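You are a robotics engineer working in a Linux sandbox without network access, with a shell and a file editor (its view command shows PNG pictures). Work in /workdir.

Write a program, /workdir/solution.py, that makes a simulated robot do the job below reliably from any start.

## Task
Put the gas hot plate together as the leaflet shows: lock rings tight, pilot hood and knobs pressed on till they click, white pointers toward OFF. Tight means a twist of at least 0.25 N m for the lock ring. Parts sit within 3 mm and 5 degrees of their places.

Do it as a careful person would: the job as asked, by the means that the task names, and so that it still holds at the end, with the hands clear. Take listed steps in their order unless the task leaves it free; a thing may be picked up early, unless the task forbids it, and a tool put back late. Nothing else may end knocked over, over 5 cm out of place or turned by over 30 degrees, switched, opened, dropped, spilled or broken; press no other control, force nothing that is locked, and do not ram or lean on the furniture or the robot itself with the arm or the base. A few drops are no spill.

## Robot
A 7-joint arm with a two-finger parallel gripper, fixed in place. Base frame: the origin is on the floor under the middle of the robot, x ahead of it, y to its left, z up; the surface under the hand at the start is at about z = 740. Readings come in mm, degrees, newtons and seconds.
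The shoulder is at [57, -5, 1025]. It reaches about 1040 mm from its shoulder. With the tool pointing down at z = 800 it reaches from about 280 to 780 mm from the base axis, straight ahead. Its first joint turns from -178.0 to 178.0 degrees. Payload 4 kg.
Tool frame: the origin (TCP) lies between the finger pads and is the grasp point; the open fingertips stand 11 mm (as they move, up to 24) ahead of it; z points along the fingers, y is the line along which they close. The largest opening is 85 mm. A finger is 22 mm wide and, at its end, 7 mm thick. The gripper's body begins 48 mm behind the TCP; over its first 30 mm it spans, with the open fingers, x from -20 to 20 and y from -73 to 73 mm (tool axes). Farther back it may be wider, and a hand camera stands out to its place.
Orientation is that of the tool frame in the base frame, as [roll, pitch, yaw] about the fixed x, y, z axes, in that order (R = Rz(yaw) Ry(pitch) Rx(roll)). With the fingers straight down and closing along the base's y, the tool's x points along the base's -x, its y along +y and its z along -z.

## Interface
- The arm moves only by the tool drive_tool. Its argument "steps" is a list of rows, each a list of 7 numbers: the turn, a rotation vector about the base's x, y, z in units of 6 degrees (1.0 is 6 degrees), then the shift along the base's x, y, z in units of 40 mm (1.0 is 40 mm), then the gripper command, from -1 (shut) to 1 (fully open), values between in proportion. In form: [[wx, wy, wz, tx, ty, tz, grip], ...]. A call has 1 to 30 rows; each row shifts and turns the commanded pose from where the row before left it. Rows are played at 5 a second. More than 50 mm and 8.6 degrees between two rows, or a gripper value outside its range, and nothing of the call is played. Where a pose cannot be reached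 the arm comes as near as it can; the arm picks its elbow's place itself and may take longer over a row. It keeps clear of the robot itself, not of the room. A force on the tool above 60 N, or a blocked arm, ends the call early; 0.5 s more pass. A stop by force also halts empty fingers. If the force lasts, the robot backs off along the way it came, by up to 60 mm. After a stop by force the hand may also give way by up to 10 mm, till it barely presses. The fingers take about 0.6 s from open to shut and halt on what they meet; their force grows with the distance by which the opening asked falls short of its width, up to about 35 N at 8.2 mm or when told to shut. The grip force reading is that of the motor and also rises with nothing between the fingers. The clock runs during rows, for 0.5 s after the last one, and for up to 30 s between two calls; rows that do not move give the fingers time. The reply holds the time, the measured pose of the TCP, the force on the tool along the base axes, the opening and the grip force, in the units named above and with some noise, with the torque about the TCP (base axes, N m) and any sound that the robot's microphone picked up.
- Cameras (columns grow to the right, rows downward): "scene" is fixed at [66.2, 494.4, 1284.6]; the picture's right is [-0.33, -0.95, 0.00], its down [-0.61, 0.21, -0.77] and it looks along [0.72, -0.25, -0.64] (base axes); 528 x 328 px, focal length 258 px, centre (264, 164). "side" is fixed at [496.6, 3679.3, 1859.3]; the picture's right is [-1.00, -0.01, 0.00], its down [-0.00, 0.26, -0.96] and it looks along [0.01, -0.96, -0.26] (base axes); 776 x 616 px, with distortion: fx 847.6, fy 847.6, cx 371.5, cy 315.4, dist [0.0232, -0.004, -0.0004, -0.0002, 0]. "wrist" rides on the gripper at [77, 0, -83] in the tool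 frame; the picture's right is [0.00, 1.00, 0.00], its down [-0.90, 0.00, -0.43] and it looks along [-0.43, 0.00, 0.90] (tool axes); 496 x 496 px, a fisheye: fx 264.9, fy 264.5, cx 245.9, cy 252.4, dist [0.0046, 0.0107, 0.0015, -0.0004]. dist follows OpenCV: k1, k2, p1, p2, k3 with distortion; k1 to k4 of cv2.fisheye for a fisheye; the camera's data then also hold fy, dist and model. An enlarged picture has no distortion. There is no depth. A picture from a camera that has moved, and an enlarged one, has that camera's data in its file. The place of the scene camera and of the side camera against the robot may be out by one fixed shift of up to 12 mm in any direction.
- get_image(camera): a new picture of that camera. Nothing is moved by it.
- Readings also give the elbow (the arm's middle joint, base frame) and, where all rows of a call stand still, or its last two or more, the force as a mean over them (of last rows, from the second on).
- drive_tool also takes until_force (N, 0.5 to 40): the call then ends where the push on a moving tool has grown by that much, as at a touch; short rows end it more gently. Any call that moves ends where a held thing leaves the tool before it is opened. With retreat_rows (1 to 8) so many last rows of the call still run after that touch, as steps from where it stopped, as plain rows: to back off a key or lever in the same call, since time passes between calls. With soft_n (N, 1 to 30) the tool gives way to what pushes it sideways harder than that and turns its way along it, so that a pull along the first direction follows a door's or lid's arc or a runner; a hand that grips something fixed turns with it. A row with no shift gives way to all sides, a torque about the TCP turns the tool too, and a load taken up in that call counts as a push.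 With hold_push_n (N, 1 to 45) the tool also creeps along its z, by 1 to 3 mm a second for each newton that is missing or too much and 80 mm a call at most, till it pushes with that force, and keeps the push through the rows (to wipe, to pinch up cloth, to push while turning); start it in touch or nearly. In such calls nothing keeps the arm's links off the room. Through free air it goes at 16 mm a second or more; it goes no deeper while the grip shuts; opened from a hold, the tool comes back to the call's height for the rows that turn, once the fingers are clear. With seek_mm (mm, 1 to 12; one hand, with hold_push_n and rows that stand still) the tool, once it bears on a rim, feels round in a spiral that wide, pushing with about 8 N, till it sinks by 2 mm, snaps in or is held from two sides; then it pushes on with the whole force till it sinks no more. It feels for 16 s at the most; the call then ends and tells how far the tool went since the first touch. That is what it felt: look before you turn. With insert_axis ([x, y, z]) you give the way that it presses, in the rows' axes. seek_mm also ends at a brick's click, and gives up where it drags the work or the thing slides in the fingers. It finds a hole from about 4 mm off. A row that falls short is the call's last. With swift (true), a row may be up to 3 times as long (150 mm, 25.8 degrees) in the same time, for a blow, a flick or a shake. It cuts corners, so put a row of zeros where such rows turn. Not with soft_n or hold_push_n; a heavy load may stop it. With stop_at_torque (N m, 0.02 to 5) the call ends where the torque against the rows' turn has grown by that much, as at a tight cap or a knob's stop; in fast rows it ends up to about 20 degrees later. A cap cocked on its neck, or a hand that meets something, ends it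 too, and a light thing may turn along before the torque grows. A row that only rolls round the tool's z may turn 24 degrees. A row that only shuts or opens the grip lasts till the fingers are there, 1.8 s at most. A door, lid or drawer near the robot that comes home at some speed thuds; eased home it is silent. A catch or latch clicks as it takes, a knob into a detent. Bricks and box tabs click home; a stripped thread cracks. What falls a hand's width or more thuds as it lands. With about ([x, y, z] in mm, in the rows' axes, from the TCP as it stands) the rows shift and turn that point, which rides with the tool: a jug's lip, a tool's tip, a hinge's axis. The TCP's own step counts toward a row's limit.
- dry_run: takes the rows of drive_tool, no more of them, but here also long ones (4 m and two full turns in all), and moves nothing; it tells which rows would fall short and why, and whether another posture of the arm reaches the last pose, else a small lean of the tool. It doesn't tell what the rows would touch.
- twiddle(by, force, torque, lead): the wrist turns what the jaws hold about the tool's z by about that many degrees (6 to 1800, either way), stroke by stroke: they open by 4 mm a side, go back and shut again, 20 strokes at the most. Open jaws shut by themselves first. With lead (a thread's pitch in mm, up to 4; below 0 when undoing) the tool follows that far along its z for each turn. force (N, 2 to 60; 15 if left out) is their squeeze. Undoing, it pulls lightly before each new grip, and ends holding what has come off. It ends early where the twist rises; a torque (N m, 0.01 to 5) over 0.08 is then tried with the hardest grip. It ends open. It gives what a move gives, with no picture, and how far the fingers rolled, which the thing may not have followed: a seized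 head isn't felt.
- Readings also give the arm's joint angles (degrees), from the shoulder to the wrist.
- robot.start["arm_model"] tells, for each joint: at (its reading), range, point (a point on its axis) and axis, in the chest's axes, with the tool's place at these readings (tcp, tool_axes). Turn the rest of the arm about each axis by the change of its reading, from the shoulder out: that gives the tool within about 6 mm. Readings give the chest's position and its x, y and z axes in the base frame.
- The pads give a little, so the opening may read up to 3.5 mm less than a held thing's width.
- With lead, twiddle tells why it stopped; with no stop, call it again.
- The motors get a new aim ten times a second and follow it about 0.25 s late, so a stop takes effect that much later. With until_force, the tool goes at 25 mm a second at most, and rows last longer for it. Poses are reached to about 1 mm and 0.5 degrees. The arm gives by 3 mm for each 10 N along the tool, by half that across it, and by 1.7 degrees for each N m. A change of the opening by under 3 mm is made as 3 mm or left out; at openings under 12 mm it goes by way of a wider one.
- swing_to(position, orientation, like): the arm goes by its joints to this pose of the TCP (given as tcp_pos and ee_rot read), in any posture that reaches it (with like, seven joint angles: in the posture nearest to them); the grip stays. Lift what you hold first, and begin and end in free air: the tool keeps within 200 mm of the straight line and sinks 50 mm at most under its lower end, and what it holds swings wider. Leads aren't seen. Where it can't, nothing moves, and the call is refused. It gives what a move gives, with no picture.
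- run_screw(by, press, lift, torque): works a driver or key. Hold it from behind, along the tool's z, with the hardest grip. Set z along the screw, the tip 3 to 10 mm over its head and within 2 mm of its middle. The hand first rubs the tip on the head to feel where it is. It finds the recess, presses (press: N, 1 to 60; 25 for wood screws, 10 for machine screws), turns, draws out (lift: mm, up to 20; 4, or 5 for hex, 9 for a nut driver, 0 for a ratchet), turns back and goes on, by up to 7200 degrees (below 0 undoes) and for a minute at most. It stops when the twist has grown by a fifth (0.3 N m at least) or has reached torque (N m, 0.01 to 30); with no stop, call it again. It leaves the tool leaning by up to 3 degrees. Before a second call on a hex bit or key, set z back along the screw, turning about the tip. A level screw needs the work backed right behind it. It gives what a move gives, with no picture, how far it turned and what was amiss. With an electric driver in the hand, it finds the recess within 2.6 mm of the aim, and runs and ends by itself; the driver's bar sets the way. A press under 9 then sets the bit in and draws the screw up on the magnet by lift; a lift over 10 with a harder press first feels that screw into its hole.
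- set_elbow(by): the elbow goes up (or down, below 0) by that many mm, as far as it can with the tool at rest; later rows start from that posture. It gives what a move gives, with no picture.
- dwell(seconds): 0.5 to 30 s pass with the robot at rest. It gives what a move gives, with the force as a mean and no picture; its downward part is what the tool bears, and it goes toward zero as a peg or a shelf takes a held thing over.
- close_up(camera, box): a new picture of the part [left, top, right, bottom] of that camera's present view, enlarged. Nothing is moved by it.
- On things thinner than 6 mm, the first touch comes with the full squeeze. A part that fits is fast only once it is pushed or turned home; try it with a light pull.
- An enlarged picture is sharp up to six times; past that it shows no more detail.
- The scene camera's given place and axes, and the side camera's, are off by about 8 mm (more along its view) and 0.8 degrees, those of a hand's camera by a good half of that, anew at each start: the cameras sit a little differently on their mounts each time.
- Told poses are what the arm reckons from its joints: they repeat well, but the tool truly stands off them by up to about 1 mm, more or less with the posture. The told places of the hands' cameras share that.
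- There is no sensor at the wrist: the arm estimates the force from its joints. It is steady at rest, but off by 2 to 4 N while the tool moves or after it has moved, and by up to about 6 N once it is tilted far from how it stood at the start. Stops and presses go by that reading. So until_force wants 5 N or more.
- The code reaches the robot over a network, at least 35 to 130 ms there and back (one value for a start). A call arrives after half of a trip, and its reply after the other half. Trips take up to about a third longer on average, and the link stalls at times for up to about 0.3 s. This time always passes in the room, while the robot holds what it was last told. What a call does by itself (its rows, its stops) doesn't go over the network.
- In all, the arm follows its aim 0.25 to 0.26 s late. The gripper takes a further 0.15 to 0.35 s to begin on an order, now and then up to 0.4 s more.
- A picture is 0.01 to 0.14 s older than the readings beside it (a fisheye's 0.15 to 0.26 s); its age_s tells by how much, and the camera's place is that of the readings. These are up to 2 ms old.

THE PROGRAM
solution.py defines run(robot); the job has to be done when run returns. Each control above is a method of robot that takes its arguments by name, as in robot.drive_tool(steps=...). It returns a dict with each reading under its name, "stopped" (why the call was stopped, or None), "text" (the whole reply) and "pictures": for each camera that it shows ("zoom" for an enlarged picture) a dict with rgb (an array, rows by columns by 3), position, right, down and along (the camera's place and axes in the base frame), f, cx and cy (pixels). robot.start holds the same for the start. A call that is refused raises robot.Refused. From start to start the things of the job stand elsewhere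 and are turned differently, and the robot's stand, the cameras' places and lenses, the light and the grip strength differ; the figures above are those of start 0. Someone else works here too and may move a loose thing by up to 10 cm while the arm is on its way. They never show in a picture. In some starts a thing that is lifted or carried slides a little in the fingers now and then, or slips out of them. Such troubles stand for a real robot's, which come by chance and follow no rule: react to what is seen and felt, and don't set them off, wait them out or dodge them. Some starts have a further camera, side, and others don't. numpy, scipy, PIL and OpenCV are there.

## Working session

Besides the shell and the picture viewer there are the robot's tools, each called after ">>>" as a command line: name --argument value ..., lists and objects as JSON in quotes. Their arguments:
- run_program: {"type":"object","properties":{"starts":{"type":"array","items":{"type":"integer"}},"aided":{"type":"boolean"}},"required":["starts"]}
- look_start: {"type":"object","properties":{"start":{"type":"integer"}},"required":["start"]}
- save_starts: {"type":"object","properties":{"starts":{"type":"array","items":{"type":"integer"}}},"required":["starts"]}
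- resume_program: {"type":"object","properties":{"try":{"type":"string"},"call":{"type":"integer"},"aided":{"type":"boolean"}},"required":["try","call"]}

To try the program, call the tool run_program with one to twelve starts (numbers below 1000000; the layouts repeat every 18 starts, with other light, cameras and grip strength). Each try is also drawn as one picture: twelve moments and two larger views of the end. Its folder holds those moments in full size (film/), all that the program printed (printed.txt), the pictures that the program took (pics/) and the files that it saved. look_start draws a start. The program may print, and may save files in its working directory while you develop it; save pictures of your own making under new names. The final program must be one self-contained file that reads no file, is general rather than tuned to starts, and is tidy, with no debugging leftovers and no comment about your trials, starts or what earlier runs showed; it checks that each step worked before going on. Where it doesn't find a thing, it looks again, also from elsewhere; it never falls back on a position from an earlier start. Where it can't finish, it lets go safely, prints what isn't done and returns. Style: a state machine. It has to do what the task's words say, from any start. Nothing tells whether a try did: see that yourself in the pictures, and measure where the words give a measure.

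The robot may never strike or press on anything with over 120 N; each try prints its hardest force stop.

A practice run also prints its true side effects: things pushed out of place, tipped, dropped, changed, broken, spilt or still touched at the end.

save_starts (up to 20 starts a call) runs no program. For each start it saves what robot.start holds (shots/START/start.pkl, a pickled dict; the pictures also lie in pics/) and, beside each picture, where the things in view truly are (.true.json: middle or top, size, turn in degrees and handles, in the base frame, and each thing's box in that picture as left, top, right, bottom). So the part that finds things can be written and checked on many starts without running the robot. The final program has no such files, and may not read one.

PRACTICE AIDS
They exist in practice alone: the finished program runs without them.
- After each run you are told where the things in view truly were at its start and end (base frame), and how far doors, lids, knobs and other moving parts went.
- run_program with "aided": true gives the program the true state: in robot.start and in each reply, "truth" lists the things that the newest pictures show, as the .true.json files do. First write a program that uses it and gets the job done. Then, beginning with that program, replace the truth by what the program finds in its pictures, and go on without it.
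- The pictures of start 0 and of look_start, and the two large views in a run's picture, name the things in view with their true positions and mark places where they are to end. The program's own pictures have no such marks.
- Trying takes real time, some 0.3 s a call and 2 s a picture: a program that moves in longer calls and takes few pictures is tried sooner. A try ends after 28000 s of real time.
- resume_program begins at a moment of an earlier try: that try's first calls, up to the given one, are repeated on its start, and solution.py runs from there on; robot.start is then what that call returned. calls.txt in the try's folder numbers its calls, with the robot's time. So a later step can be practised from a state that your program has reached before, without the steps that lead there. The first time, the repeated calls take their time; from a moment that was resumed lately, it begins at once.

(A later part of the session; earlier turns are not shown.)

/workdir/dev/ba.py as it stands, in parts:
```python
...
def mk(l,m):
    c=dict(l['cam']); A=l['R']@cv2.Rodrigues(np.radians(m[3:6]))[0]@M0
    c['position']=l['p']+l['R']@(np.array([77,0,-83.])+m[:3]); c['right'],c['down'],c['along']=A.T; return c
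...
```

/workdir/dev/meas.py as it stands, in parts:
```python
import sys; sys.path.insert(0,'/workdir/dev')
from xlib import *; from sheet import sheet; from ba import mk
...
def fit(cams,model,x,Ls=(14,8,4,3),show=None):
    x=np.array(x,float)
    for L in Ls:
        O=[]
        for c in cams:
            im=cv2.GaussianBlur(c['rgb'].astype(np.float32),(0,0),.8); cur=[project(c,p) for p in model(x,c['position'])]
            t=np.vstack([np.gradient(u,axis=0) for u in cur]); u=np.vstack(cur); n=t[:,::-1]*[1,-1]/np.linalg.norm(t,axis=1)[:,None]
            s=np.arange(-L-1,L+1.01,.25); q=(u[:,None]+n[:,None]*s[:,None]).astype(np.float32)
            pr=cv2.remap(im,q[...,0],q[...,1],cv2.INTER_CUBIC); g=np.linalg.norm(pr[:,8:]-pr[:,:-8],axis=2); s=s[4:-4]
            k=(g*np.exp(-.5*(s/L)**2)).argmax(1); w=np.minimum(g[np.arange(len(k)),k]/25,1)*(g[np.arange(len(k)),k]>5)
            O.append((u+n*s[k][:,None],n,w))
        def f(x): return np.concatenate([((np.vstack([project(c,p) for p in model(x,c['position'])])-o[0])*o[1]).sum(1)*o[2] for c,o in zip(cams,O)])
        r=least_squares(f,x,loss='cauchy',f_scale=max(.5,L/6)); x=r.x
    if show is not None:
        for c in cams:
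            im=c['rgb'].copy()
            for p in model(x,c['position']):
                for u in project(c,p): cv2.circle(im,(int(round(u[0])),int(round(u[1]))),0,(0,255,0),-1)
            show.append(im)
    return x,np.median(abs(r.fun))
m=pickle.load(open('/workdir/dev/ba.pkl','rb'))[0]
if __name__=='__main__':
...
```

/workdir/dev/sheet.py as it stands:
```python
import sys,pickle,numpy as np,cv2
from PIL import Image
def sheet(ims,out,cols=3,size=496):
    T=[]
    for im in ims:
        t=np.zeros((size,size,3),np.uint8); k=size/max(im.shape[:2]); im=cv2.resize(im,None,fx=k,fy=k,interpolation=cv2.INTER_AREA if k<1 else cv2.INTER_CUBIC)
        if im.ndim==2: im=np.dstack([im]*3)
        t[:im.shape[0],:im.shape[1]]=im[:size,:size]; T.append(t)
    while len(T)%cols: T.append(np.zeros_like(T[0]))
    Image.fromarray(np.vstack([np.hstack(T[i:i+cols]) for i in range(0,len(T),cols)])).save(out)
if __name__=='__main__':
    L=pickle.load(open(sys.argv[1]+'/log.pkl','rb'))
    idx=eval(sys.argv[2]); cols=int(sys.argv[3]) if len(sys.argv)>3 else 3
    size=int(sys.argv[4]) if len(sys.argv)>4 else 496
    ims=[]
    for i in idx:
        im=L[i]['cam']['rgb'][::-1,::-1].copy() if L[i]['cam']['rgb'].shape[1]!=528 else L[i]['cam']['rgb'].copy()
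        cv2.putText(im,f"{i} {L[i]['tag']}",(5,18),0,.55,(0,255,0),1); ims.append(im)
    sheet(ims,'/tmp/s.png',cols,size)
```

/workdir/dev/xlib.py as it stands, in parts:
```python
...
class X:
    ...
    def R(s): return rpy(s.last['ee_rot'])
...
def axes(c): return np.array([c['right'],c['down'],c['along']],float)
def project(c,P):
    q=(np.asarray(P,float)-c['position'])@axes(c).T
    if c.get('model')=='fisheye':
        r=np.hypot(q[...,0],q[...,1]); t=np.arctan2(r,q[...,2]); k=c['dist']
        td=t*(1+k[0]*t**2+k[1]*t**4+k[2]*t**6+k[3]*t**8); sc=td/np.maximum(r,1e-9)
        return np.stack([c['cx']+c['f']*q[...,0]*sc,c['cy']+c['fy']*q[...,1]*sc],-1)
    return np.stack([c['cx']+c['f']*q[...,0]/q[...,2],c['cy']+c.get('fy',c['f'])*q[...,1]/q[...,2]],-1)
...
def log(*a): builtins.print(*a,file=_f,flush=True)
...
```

View /tmp/s.png

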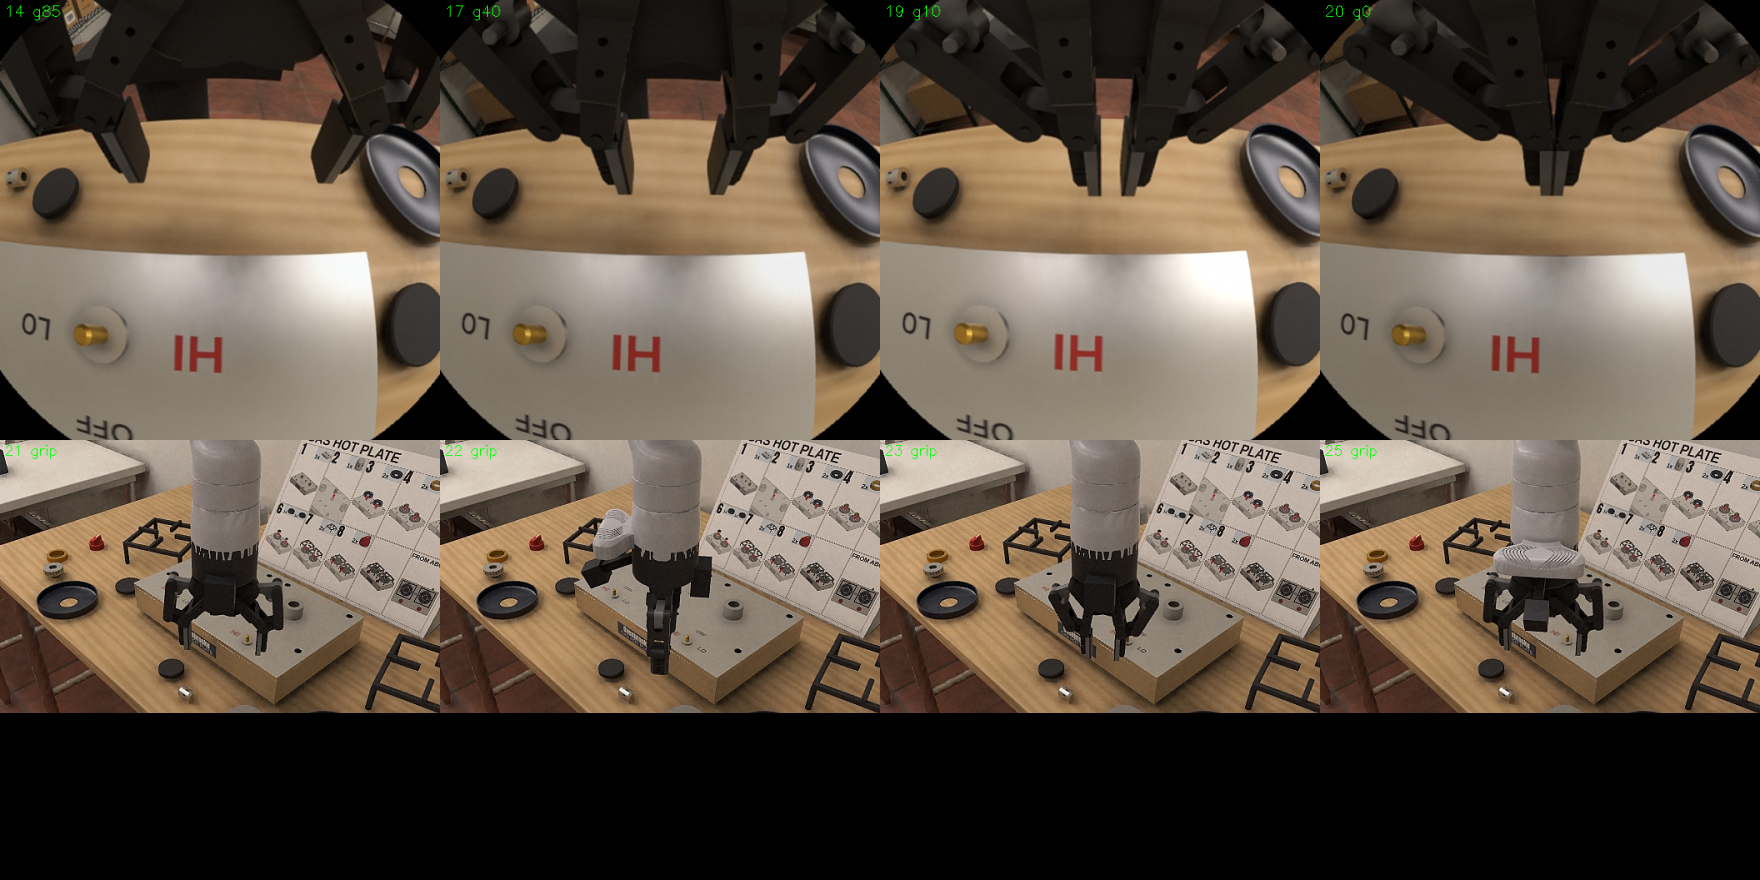

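```bash
cd /workdir/dev; cat > /tmp/a.py <<'EOF'
import sys; sys.path.insert(0,'/workdir/dev')
from meas import *
L=pickle.load(open('/workdir/runs/006_start1/log.pkl','rb')); S=[]
for k,ax in ((22,0),(21,1),(23,1)):
    l=L[k]; c=l['cam']; g=np.arange(-120,120,.5); h=np.arange(-230,40,.5); A,Z=np.meshgrid(g,h)
    P=l['p']+A[...,None]*l['R'][:,ax]+Z[...,None]*l['R'][:,2]; uv=project(c,P).astype(np.float32)
    im=cv2.remap(c['rgb'],uv[...,0],uv[...,1],cv2.INTER_CUBIC); im=(255*(im/255.)**.6).astype(np.uint8)
    for v in range(-120,120,20): im[::4,(v+120)*2]=(0,255,0); cv2.putText(im,str(v),((v+120)*2,10),0,.35,(255,0,0))
    for v in range(-220,40,20): im[(v+230)*2,::4]=(0,255,0); cv2.putText(im,str(v),(0,(v+230)*2),0,.35,(255,0,0))
    S.append(im); print(l['R'].T@(c['position']-l['p']))
sheet(S,'/tmp/s.png',3,540)
EOF
python3 /tmp/a.py
```

```text
[ -36.66 -477.08 -385.23]
[-477.68   41.63 -383.91]
[-476.72   42.97 -383.72]
```

View /tmp/s.png

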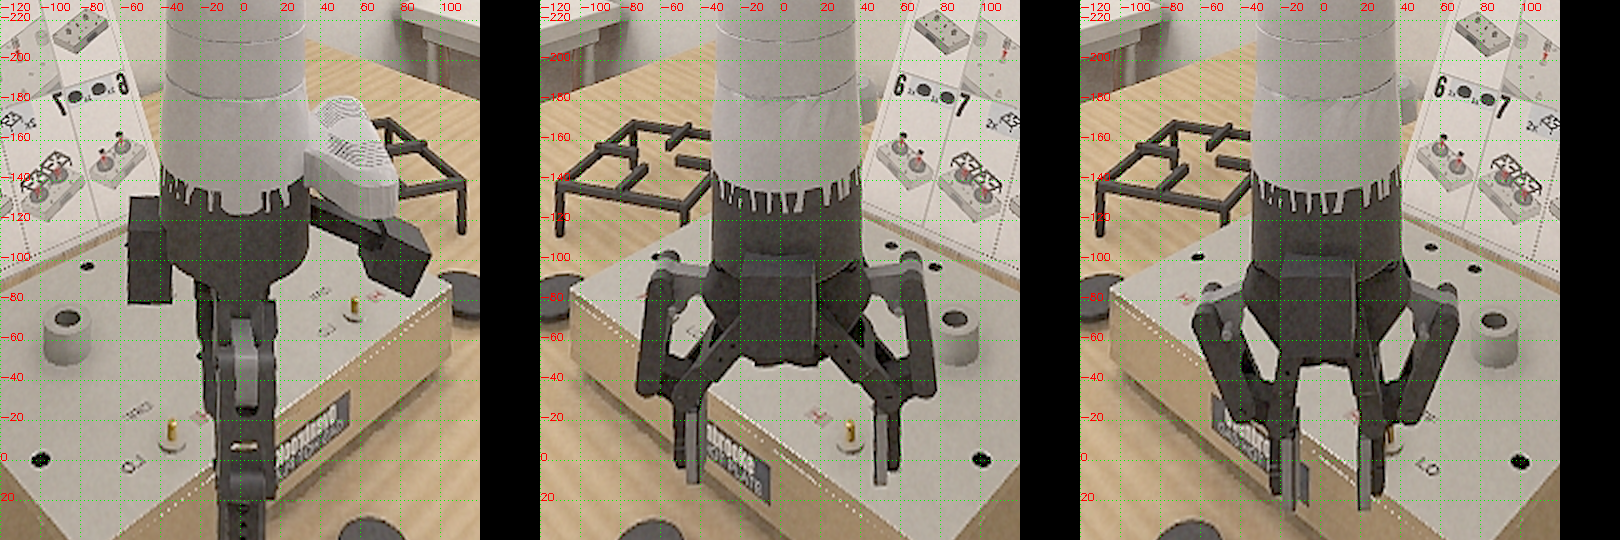

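```bash
cd /workdir/dev; cat > /tmp/a.py <<'EOF'
import sys; sys.path.insert(0,'/workdir/dev')
from meas import *
import ba
L=pickle.load(open('/workdir/runs/004_start0/log.pkl','rb')); 
C=[mk(l,m) for l in L]
for k in (16,):
    im=C[k]['rgb'][::-1,::-1]; im=(255*(im/255.)**.55).astype(np.uint8)
    im=cv2.resize(im[100:420,80:450],None,fx=3.6,fy=3.6,interpolation=cv2.INTER_CUBIC)
    cv2.imwrite('/tmp/s.png',im[...,::-1])
EOF
python3 /tmp/a.py
```

```text
(no output)
```

View /tmp/s.png

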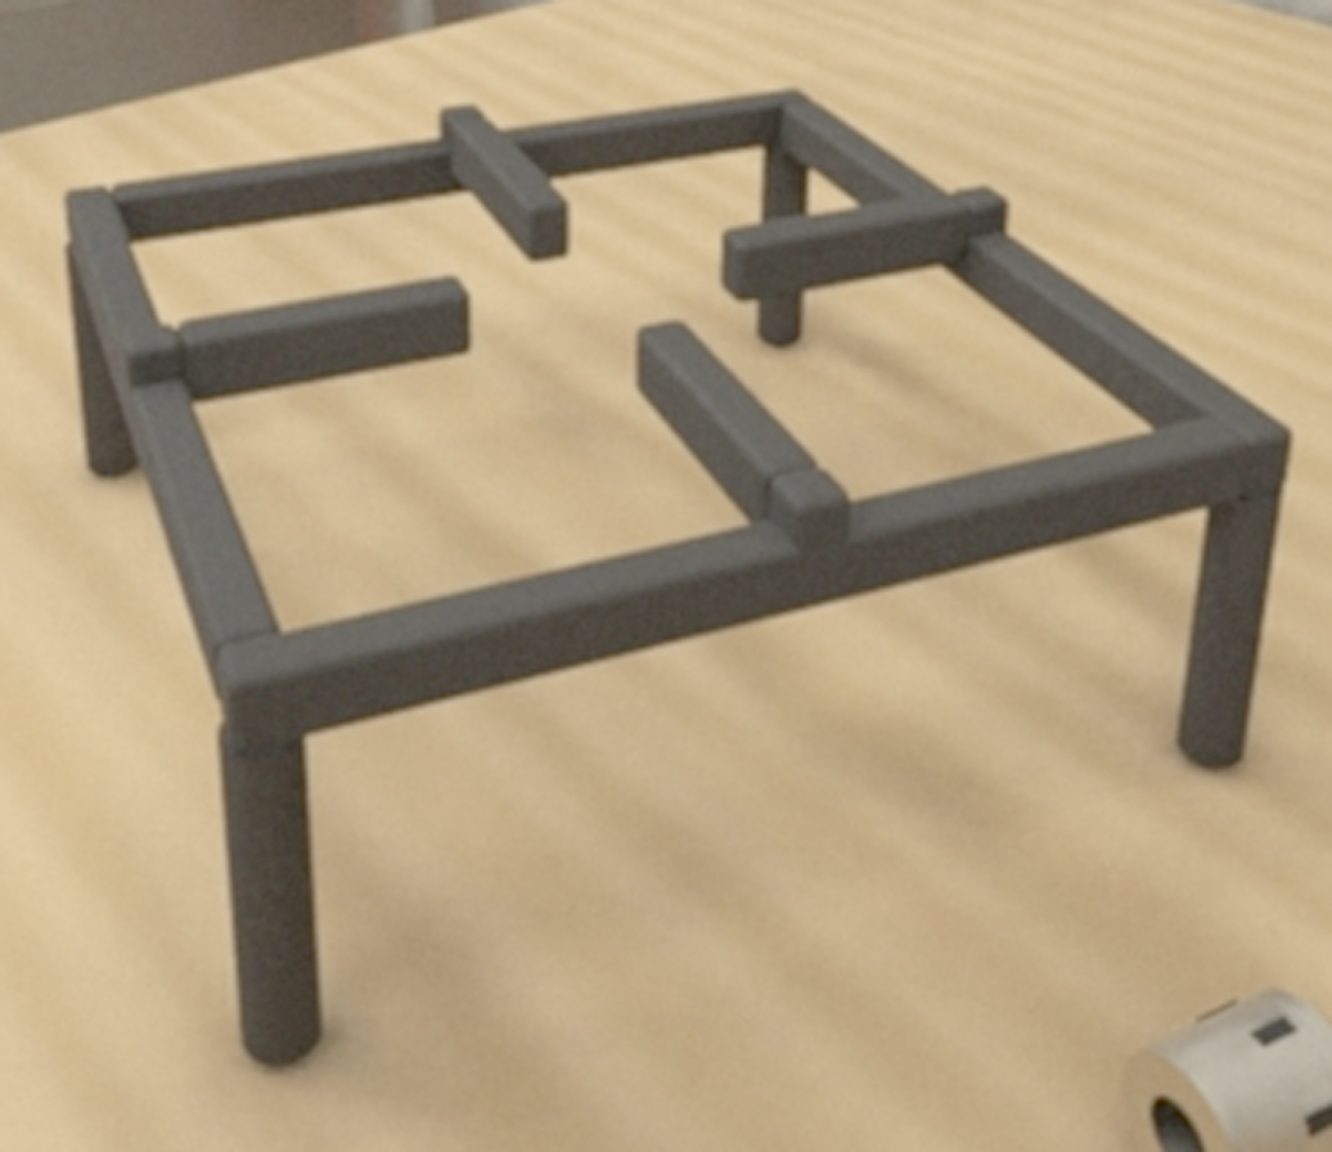

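```bash
mkdir -p /workdir/src; cd /workdir/src; cat > a_geom.py <<'EOF'
"""Assembles the two-burner gas hot plate in the order of its leaflet.

Lengths are in mm and angles in degrees, in the base frame unless said otherwise.
"""
from dataclasses import dataclass, field
from enum import Enum, auto
from functools import lru_cache
from itertools import combinations

import cv2
import numpy as np
from scipy.optimize import least_squares
from scipy.spatial.transform import Rotation

# ---------------------------------------------------------------- geometry

UP = np.array([0.0, 0.0, 1.0])


def rotation(vector):
    """The matrix of a rotation vector given in degrees."""
    return cv2.Rodrigues(np.radians(np.asarray(vector, float)))[0]


def rot_x(angle):
    return rotation([angle, 0, 0])


def rot_y(angle):
    return rotation([0, angle, 0])


def rot_z(angle):
    return rotation([0, 0, angle])


def turn_vector(matrix):
    return Rotation.from_matrix(matrix).as_rotvec(degrees=True)


def wrap(angle, period=360.0):
    return (angle + period / 2) % period - period / 2


def bearing(vector):
    return float(np.degrees(np.arctan2(vector[1], vector[0])))


def angle_between(a, b):
    return float(np.degrees(np.arctan2(np.linalg.norm(np.cross(a, b)), np.dot(a, b))))


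def flat_distance(a, b):
    return float(np.hypot(a[0] - b[0], a[1] - b[1]))


class Pose:
    """A rigid placement; `pose @ x` applies it to another pose or to points."""

    def __init__(self, p=(0.0, 0.0, 0.0), R=None):
        self.p = np.array(p, float)
        self.R = np.eye(3) if R is None else np.array(R, float)

    def __matmul__(self, other):
        if isinstance(other, Pose):
            return Pose(self.p + self.R @ other.p, self.R @ other.R)
        return np.asarray(other, float) @ self.R.T + self.p

    def inverse(self):
        return Pose(-self.R.T @ self.p, self.R.T)

    def local(self, points):
        return (np.asarray(points, float) - self.p) @ self.R

    def shifted(self, shift):
        return Pose(self.p + shift, self.R)

    def turned(self, matrix, pivot):
        return Pose(pivot + matrix @ (self.p - pivot), matrix @ self.R)

    @property
    def yaw(self):
        return bearing(self.R[:, 0])

    @property
    def tilt(self):
        return angle_between(self.R[:, 2], UP)


def slab(start, way, low, high):
    """Where segments (0 at their start, 1 at their end) enter and leave a slab."""
    way = np.where(np.abs(way) < 1e-9, 1e-9, way)
    first, second = (low - start) / way, (high - start) / way
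    return np.minimum(first, second), np.maximum(first, second)


def line_points(a, b, spacing):
    a, b = np.asarray(a, float), np.asarray(b, float)
    length = np.linalg.norm(b - a)
    count = max(1, int(length / spacing))
    points = a + np.outer((np.arange(count) + 0.5) / count, b - a)
    return points, np.tile((b - a) / length, (count, 1))


class Tube:
    """An upright cylinder, hollow if it has a bore."""

    def __init__(self, radius, bottom, top, bore=0.0, at=(0.0, 0.0)):
        self.radius, self.bottom, self.top, self.bore = radius, bottom, top, bore
        self.at = np.array(at, float)

    def crossed(self, start, way, grow):
        enter, leave = slab(start[:, 2], way[:, 2], self.bottom - grow, self.top + grow)
        enter, leave = np.maximum(enter, 0), np.minimum(leave, 1)
        a, d = start[:, :2] - self.at, way[:, :2]
        closest = np.clip(-(a * d).sum(1) / np.maximum((d * d).sum(1), 1e-9), enter, leave)
        radii = [np.linalg.norm(a + d * t[:, None], axis=1) for t in (closest, enter, leave)]
        return ((enter < leave) & (radii[0] < self.radius + grow)
                & (np.maximum(radii[1], radii[2]) > self.bore - grow if self.bore else True))

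    def distance(self, points):
        radial = np.linalg.norm(points[..., :2] - self.at, axis=-1)
        across = radial - self.radius
        if self.bore:
            across = np.maximum(across, self.bore - radial)
        along = np.maximum(self.bottom - points[..., 2], points[..., 2] - self.top)
        return (np.hypot(np.maximum(across, 0), np.maximum(along, 0))
                + np.minimum(np.maximum(across, along), 0))

    def circle(self, radius, z, spacing):
        a = np.linspace(0, 2 * np.pi, max(12, int(2 * np.pi * radius / spacing)), endpoint=False)
        return (np.c_[self.at + radius * np.c_[np.cos(a), np.sin(a)], np.full(len(a), z)],
                np.c_[-np.sin(a), np.cos(a), 0 * a])

    def edges(self, eye, spacing):
        curves = [self.circle(r, z, spacing) for r in (self.radius, self.bore) if r
                  for z in (self.bottom, self.top)]
        way = eye[:2] - self.at
        if np.linalg.norm(way) > self.radius:
            half = np.arccos(self.radius / np.linalg.norm(way))
            for a in np.radians(bearing(way)) + np.array([-half, half]):
                xy = self.at + self.radius * np.array([np.cos(a), np.sin(a)])
                curves.append(line_points([*xy, self.bottom], [*xy, self.top], spacing))
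        return curves

    def skin(self, spacing):
        heights = np.linspace(self.bottom, self.top, 2 + int((self.top - self.bottom) / spacing))
        return np.vstack([self.circle(self.radius, z, spacing)[0] for z in heights])


class Box:
    """A block given by its ranges along the three axes."""

    def __init__(self, xs, ys, zs):
        self.low, self.high = np.sort(np.array([xs, ys, zs], float), axis=1).T

    def crossed(self, start, way, grow):
        enter, leave = slab(start, way, self.low - grow, self.high + grow)
        return np.maximum(enter.max(1), 0) < np.minimum(leave.min(1), 1)

    def distance(self, points):
        beyond = np.maximum(self.low - points, points - self.high)
        return np.linalg.norm(np.maximum(beyond, 0), axis=-1) + np.minimum(beyond.max(-1), 0)

    def edges(self, eye, spacing):
        corners = np.array([np.where(pick, self.high, self.low) for pick in np.ndindex(2, 2, 2)])
        return [line_points(a, b, spacing) for a, b in combinations(corners, 2) if (a != b).sum() == 1]

    def skin(self, spacing):
        ticks = [np.linspace(a, b, 2 + int((b - a) / spacing)) for a, b in zip(self.low, self.high)]
        points = np.stack(np.meshgrid(*ticks), -1).reshape(-1, 3)
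        return points[self.distance(points) > -1e-6]


def crossed(solids, start, end, grow=0.0):
    """Which of the segments from `start` to `end` pass through any of the solids."""
    start, end = np.broadcast_arrays(start, end)
    return np.any([solid.crossed(start, end - start, grow) for solid in solids], axis=0)


def clearance(solids, points):
    return np.min([solid.distance(points) for solid in solids], axis=0)


EOF
cat > c_vision.py <<'EOF'
# ---------------------------------------------------------------- pictures

NOMINAL_MOUNT = Pose([77.0, 0.0, -83.0], rot_y(-25.5) @ rot_z(90))


class Lens:
    """Projection of a pinhole or fisheye picture; a pixel's centre has whole coordinates."""

    def __init__(self, picture):
        self.focal = np.array([picture["f"], picture.get("fy", picture["f"])], float)
        self.centre = np.array([picture["cx"], picture["cy"]], float) - 0.5
        self.fisheye = np.array(picture["dist"], float) if picture.get("model") == "fisheye" else None

    def stretch(self, angle):
        return 1 + sum(k * angle ** (2 * i + 2) for i, k in enumerate(self.fisheye))

    def project(self, points):
        if self.fisheye is None:
            return self.centre + self.focal * points[..., :2] / np.maximum(points[..., 2:], 1e-3)
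        off_axis = np.maximum(np.linalg.norm(points[..., :2], axis=-1, keepdims=True), 1e-9)
        angle = np.arctan2(off_axis, points[..., 2:])
        return self.centre + self.focal * points[..., :2] / off_axis * angle * self.stretch(angle)

    def rays(self, pixels):
        xy = (np.asarray(pixels, float) - self.centre) / self.focal
        size = np.maximum(np.linalg.norm(xy, axis=-1, keepdims=True), 1e-9)
        angle = np.arctan(size)
        if self.fisheye is not None:
            for _ in range(6):
                angle = size / self.stretch(angle)
        return np.concatenate([xy / size * np.sin(angle), np.cos(angle)], -1)


class View:
    """A picture of the hand's camera with the tool pose and opening at which it was taken."""

    def __init__(self, picture, tool, opening, mount):
        self.rgb = np.asarray(picture["rgb"], np.float32)
        self.lens = Lens(picture)
        self.tool, self.opening, self.camera = tool, opening, tool @ mount

    def project(self, points):
        return self.lens.project(self.camera.local(points))

    def on_plane(self, pixels, height):
        rays = self.lens.rays(pixels) @ self.camera.R.T
        return self.camera.p + rays * (height - self.camera.p[2]) / np.minimum(rays[..., 2:], -1e-3)

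    def sample(self, pixels):
        pixels = np.asarray(pixels, np.float32)
        return cv2.remap(self.rgb, pixels[..., 0], pixels[..., 1], cv2.INTER_LINEAR,
                         borderMode=cv2.BORDER_REPLICATE)

    def colours(self, points):
        return self.sample(self.project(points)[None])[0]

    def sees(self, points, grow=2.0):
        """Which points lie in the picture and are not hidden by the hand."""
        pixels = self.project(points)
        inside = np.all((pixels > 3) & (pixels < np.array(self.rgb.shape[1::-1]) - 4), axis=1)
        if self.lens.fisheye is not None:
            inside &= np.linalg.norm(pixels - self.lens.centre, axis=1) < 1.06 * self.lens.focal[0]
        eye = self.tool.local(self.camera.p)
        return inside & ~crossed(finger_solids(round(self.opening)), self.tool.local(points), eye, grow)

    def pixel_size(self, point):
        local = self.camera.local(point)
        return (local[2] if self.lens.fisheye is None else np.linalg.norm(local)) / self.lens.focal[0]


# ---------------------------------------------------------------- fitting shapes to edges

def visible_edges(view, kind, pose):
    """Points and directions, in the kind's frame, of the edges that the view shows.

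    For a dark kind only the outline counts; its directions have the background on their left.
    """
    eye = pose.local(view.camera.p)
    curves = [curve for solid in kind.solids for curve in solid.edges(eye, kind.spacing)]
    points, tangents = (np.vstack(column) for column in zip(*curves))
    keep = ~crossed(kind.solids, points, eye, -0.12) & view.sees(pose @ points)
    points, tangents = points[keep], tangents[keep]
    across = np.cross(tangents, points - eye)
    across /= np.maximum(np.linalg.norm(across, axis=1, keepdims=True), 1e-9)
    if kind.dark and len(points):
        left, right = (np.any([crossed(kind.solids, eye, eye + 3 * (points + side * gap * across - eye))
                               for gap in (0.3, 1.2)], axis=0) for side in (1, -1))
        tangents = np.where(left[:, None], -tangents, tangents)
        points, tangents = points[left != right], tangents[left != right]
    return points, tangents


def edge_profiles(view, kind, points, tangents, reach):
    """Edge strength along the picture's normals through the points, `reach` pixels either way."""
    pixels = view.project(points)
    along = view.project(points + 0.2 * tangents) - pixels
    along /= np.maximum(np.linalg.norm(along, axis=1, keepdims=True), 1e-9)
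    normals = along[:, ::-1] * [1, -1]
    offsets = np.arange(-np.ceil(reach) - 1.25, np.ceil(reach) + 1.3, 0.25)
    line = pixels[:, None] + normals[:, None] * offsets[:, None]
    colours = sum(view.sample(line + step * along[:, None]) for step in (-1.5, -0.5, 0.5, 1.5)) / 4
    colours = cv2.GaussianBlur(colours, (7, 1), 1.5)
    change = colours[:, 10:] - colours[:, :-10]
    if kind.dark:
        strength = np.maximum(change.mean(2), 0) * 100 / (colours[:, 10:].mean(2) + 40)
    else:
        strength = np.linalg.norm(change, axis=2) / np.sqrt(3)
    return pixels, normals, offsets[5:-5], strength


@dataclass
class Fit:
    """A fitted pose, the share of its edges that the picture bears out, and their number."""
    pose: Pose
    support: float
    count: int


def fit_shape(view, kind, guess, spread, reach, axes=np.eye(3), pivot=None):
    """Moves a shape from a guess until its edges lie on those of the picture.

    `spread` is how far it may plausibly shift along and turn about `axes` (six numbers), and
    `reach` how far from the guess its edges are looked for at first.
    """
    pivot = guess @ kind.middle if pivot is None else pivot
    spread = np.maximum(np.asarray(spread, float), 1e-4)
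    size = view.pixel_size(pivot)

    def moved(x):
        return guess.turned(rotation(axes @ x[3:]), pivot).shifted(axes @ x[:3])

    x, fine = np.zeros(6), max(2.0, 0.5 / size)
    for window in np.geomspace(max(reach / size, fine), fine, 6):
        pose = moved(x)
        local, tangents = visible_edges(view, kind, pose)
        if len(local) < 10:
            return Fit(pose, 0.0, 0)
        pixels, normals, offsets, strength = edge_profiles(
            view, kind, pose @ local, tangents @ pose.R.T, window)
        peaks = np.zeros_like(strength)
        peaks[:, 1:-1] = strength[:, 1:-1] * (strength[:, 1:-1] >= np.maximum(strength[:, :-2], strength[:, 2:]))
        best = np.argmax(np.sqrt(peaks) * np.exp(-0.5 * (offsets / window) ** 2), axis=1)
        found = peaks[np.arange(len(best)), best]
        targets = pixels + normals * offsets[best, None]

        def misses(values):
            return ((view.project(moved(values) @ local) - targets) * normals).sum(1) * size

        for _ in range(4):
            miss = misses(x)
            slope = np.column_stack([(misses(x + 0.01 * e) - miss) / 0.01 for e in np.eye(6)])
            weight = np.clip((found - 3) / 15, 0, 1) / (1 + (miss / (0.3 * window * size)) ** 2) ** 2
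            weight = weight / (window * size) ** 2
            x -= np.linalg.solve(slope.T @ (slope * weight[:, None]) + np.diag(spread ** -2),
                                 slope.T @ (miss * weight) + x / spread ** 2)
    borne_out = (np.abs(misses(x)) < 0.6 * fine * size) * np.clip((found - 3) / 6, 0, 1)
    return Fit(moved(x), float(borne_out.mean()), len(local))


EOF
cat > b_parts.py <<'EOF'
# ---------------------------------------------------------------- the hand's shape

def tip_reach(opening):
    """How far the fingertips stand ahead of the TCP."""
    return float(np.interp(opening, [0, 10, 25, 40, 55, 70, 85], [23.8, 24.3, 23.8, 22.3, 19.8, 16.0, 10.8]))


@lru_cache(maxsize=None)
def finger_solids(opening):
    """Pads, links and palm in the tool frame."""
    tip, half = tip_reach(opening), opening / 2
    solids = [Box((-20, 20), (-38, 38), (-90, -48))]
    for side in (-1, 1):
        solids += [Box((-11, 11), side * np.array([half, half + 7]), (tip - 38, tip)),
                   Box((-9, 9), side * np.array([half + 7, half + 13.5]), (tip - 38, tip - 7)),
                   Box((-19, 19), side * np.array([max(half - 2, 0), half + 33]), (tip - 52, tip - 34)),
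                   Box((-19, 19), side * np.array([min(half, 12), 58 + opening / 5.5]), (-95, tip - 52))]
    return solids


@lru_cache(maxsize=None)
def hand_points(opening):
    """Points on the fingers, and on the hand's body with its camera and the wrist."""
    body = [Tube(40, -180, -85), Tube(48, -360, -180), Box((-58, -38), (-19, 19), (-135, -88)),
            Box((62, 98), (-16, 16), (-122, -78)), Box((30, 84), (-48, 48), (-176, -130))]
    links = finger_solids(opening)
    return (np.vstack([solid.skin(6) for solid in links[1:3] + links[5:7]]),
            np.vstack([solid.skin(16) for solid in body + links[:1] + links[3:5] + links[7:]]))


# ---------------------------------------------------------------- the kit

@dataclass(eq=False)
class Kind:
    """A sort of part. Its frame has z up the assembled part and the origin at its lowest point."""
    name: str
    solids: list
    radius: float
    height: float
    dark: bool = False
    spacing: float = 1.5

    @property
    def middle(self):
        return UP * self.height / 2


def grate_solids(leg=5.0, bar=3.5, low=50.0, top=58.0, prong=3.0, tip=22.0, plow=52.0, ptop=62.0, foot=0.5):
    solids = []
    for side in (-1, 1):
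        across, arm = (side * (69 - bar), side * (69 + bar)), (side * tip, side * (69 + bar))
        solids += [Box((-69 - bar, 69 + bar), across, (low, top)), Box(across, (-69 - bar, 69 + bar), (low, top)),
                   Box(arm, (-prong, prong), (plow, ptop)), Box((-prong, prong), arm, (plow, ptop))]
        solids += [Tube(leg, foot, low, at=(side * 69, y)) for y in (-69, 69)]
    return solids


EOF
cat > /workdir/dev/core.py <<'EOF'
import glob,pickle
for _f in sorted(glob.glob('/workdir/src/[a-h]_*.py')): exec(compile(open(_f).read(),_f,'exec'))
np.set_printoptions(precision=2,suppress=True,linewidth=160)
from sheet import sheet
def draw(view,kind,pose,im=None,col=(0,255,0)):
    im=np.clip(view.rgb,0,255).astype(np.uint8) if im is None else im
    p,t=visible_edges(view,kind,pose)
    for u in view.project(pose@p): cv2.circle(im,(int(round(u[0])),int(round(u[1]))),0,col,-1)
    return im
EOF
cd ../dev; cat > /tmp/a.py <<'EOF'
import sys; sys.path.insert(0,'/workdir/dev')
from core import *
m=pickle.load(open('/workdir/dev/ba.pkl','rb'))[0]
M=Pose(NOMINAL_MOUNT.p+m[:3],rotation(m[3:6])@NOMINAL_MOUNT.R@rotation([-.108,.108,0]))
L=pickle.load(open('/workdir/runs/004_start0/log.pkl','rb')); V=[View(l['cam'],Pose(l['p'],l['R']),85,M) for l in L]
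par=dict(leg=5.0, bar=3.5, low=50.0, top=58.0, prong=3.0, tip=22.0, plow=52.0, ptop=62.0, foot=.5)
def K(): return Kind('g',grate_solids(**par),100,62,True,2.5)
poses={}
for k in (16,1):
    f=fit_shape(V[k],K(),Pose([757,435,740],rot_z(-18)),[5,5,5,3,3,3],5); poses[k]=f.pose; print(f.pose.p,f.pose.yaw,f.pose.tilt,f.support,f.count)
def sc():
    t=0
    for k in poses:
        p,tt=visible_edges(V[k],K(),poses[k]); _,_,o,s=edge_profiles(V[k],K(),poses[k]@p,tt@poses[k].R.T,4)
        ok=s.max(1)>10; t+=np.minimum(abs(o[s.argmax(1)][ok]),2).mean()
    return t
for it in range(4):
    for n in par:
        b=[]
        v0=par[n]
        for d in (-1,-.5,-.25,0,.25,.5,1): par[n]=v0+d; b.append((sc(),v0+d))
        par[n]=min(b)[1]
    for k in poses: poses[k]=fit_shape(V[k],K(),poses[k],[5,5,5,3,3,3],1).pose
    print(par,sc(),poses[16].p)
sheet([draw(V[k],K(),poses[k]) for k in poses],'/tmp/s.png',2,700)
EOF
python3 /tmp/a.py
```

```text
[757.5  436.31 738.18] -17.683503125266075 0.28115245063347316 0.6672986149787903 645
[759.12 436.46 740.21] -18.079743155801285 1.8808768467086059 0.8347578644752502 351
{'leg': 4.75, 'bar': 3.75, 'low': 49.75, 'top': 58.0, 'prong': 2.75, 'tip': 22.25, 'plow': 53.0, 'ptop': 63.0, 'foot': 1.5} 0.8873987920410671 [757.1  435.99 738.38]
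{'leg': 4.75, 'bar': 3.75, 'low': 49.75, 'top': 58.0, 'prong': 3.0, 'tip': 22.5, 'plow': 54.0, 'ptop': 64.0, 'foot': 2.5} 0.555686789151356 [757.07 435.99 738.43]
{'leg': 4.75, 'bar': 3.75, 'low': 49.75, 'top': 58.0, 'prong': 3.25, 'tip': 22.5, 'plow': 54.25, 'ptop': 64.25, 'foot': 3.5} 0.3998134530704323 [757.07 435.98 738.41]
{'leg': 4.75, 'bar': 3.75, 'low': 49.75, 'top': 58.0, 'prong': 3.25, 'tip': 22.75, 'plow': 54.25, 'ptop': 64.25, 'foot': 4.0} 0.3815579077265341 [757.07 435.97 738.41]
```

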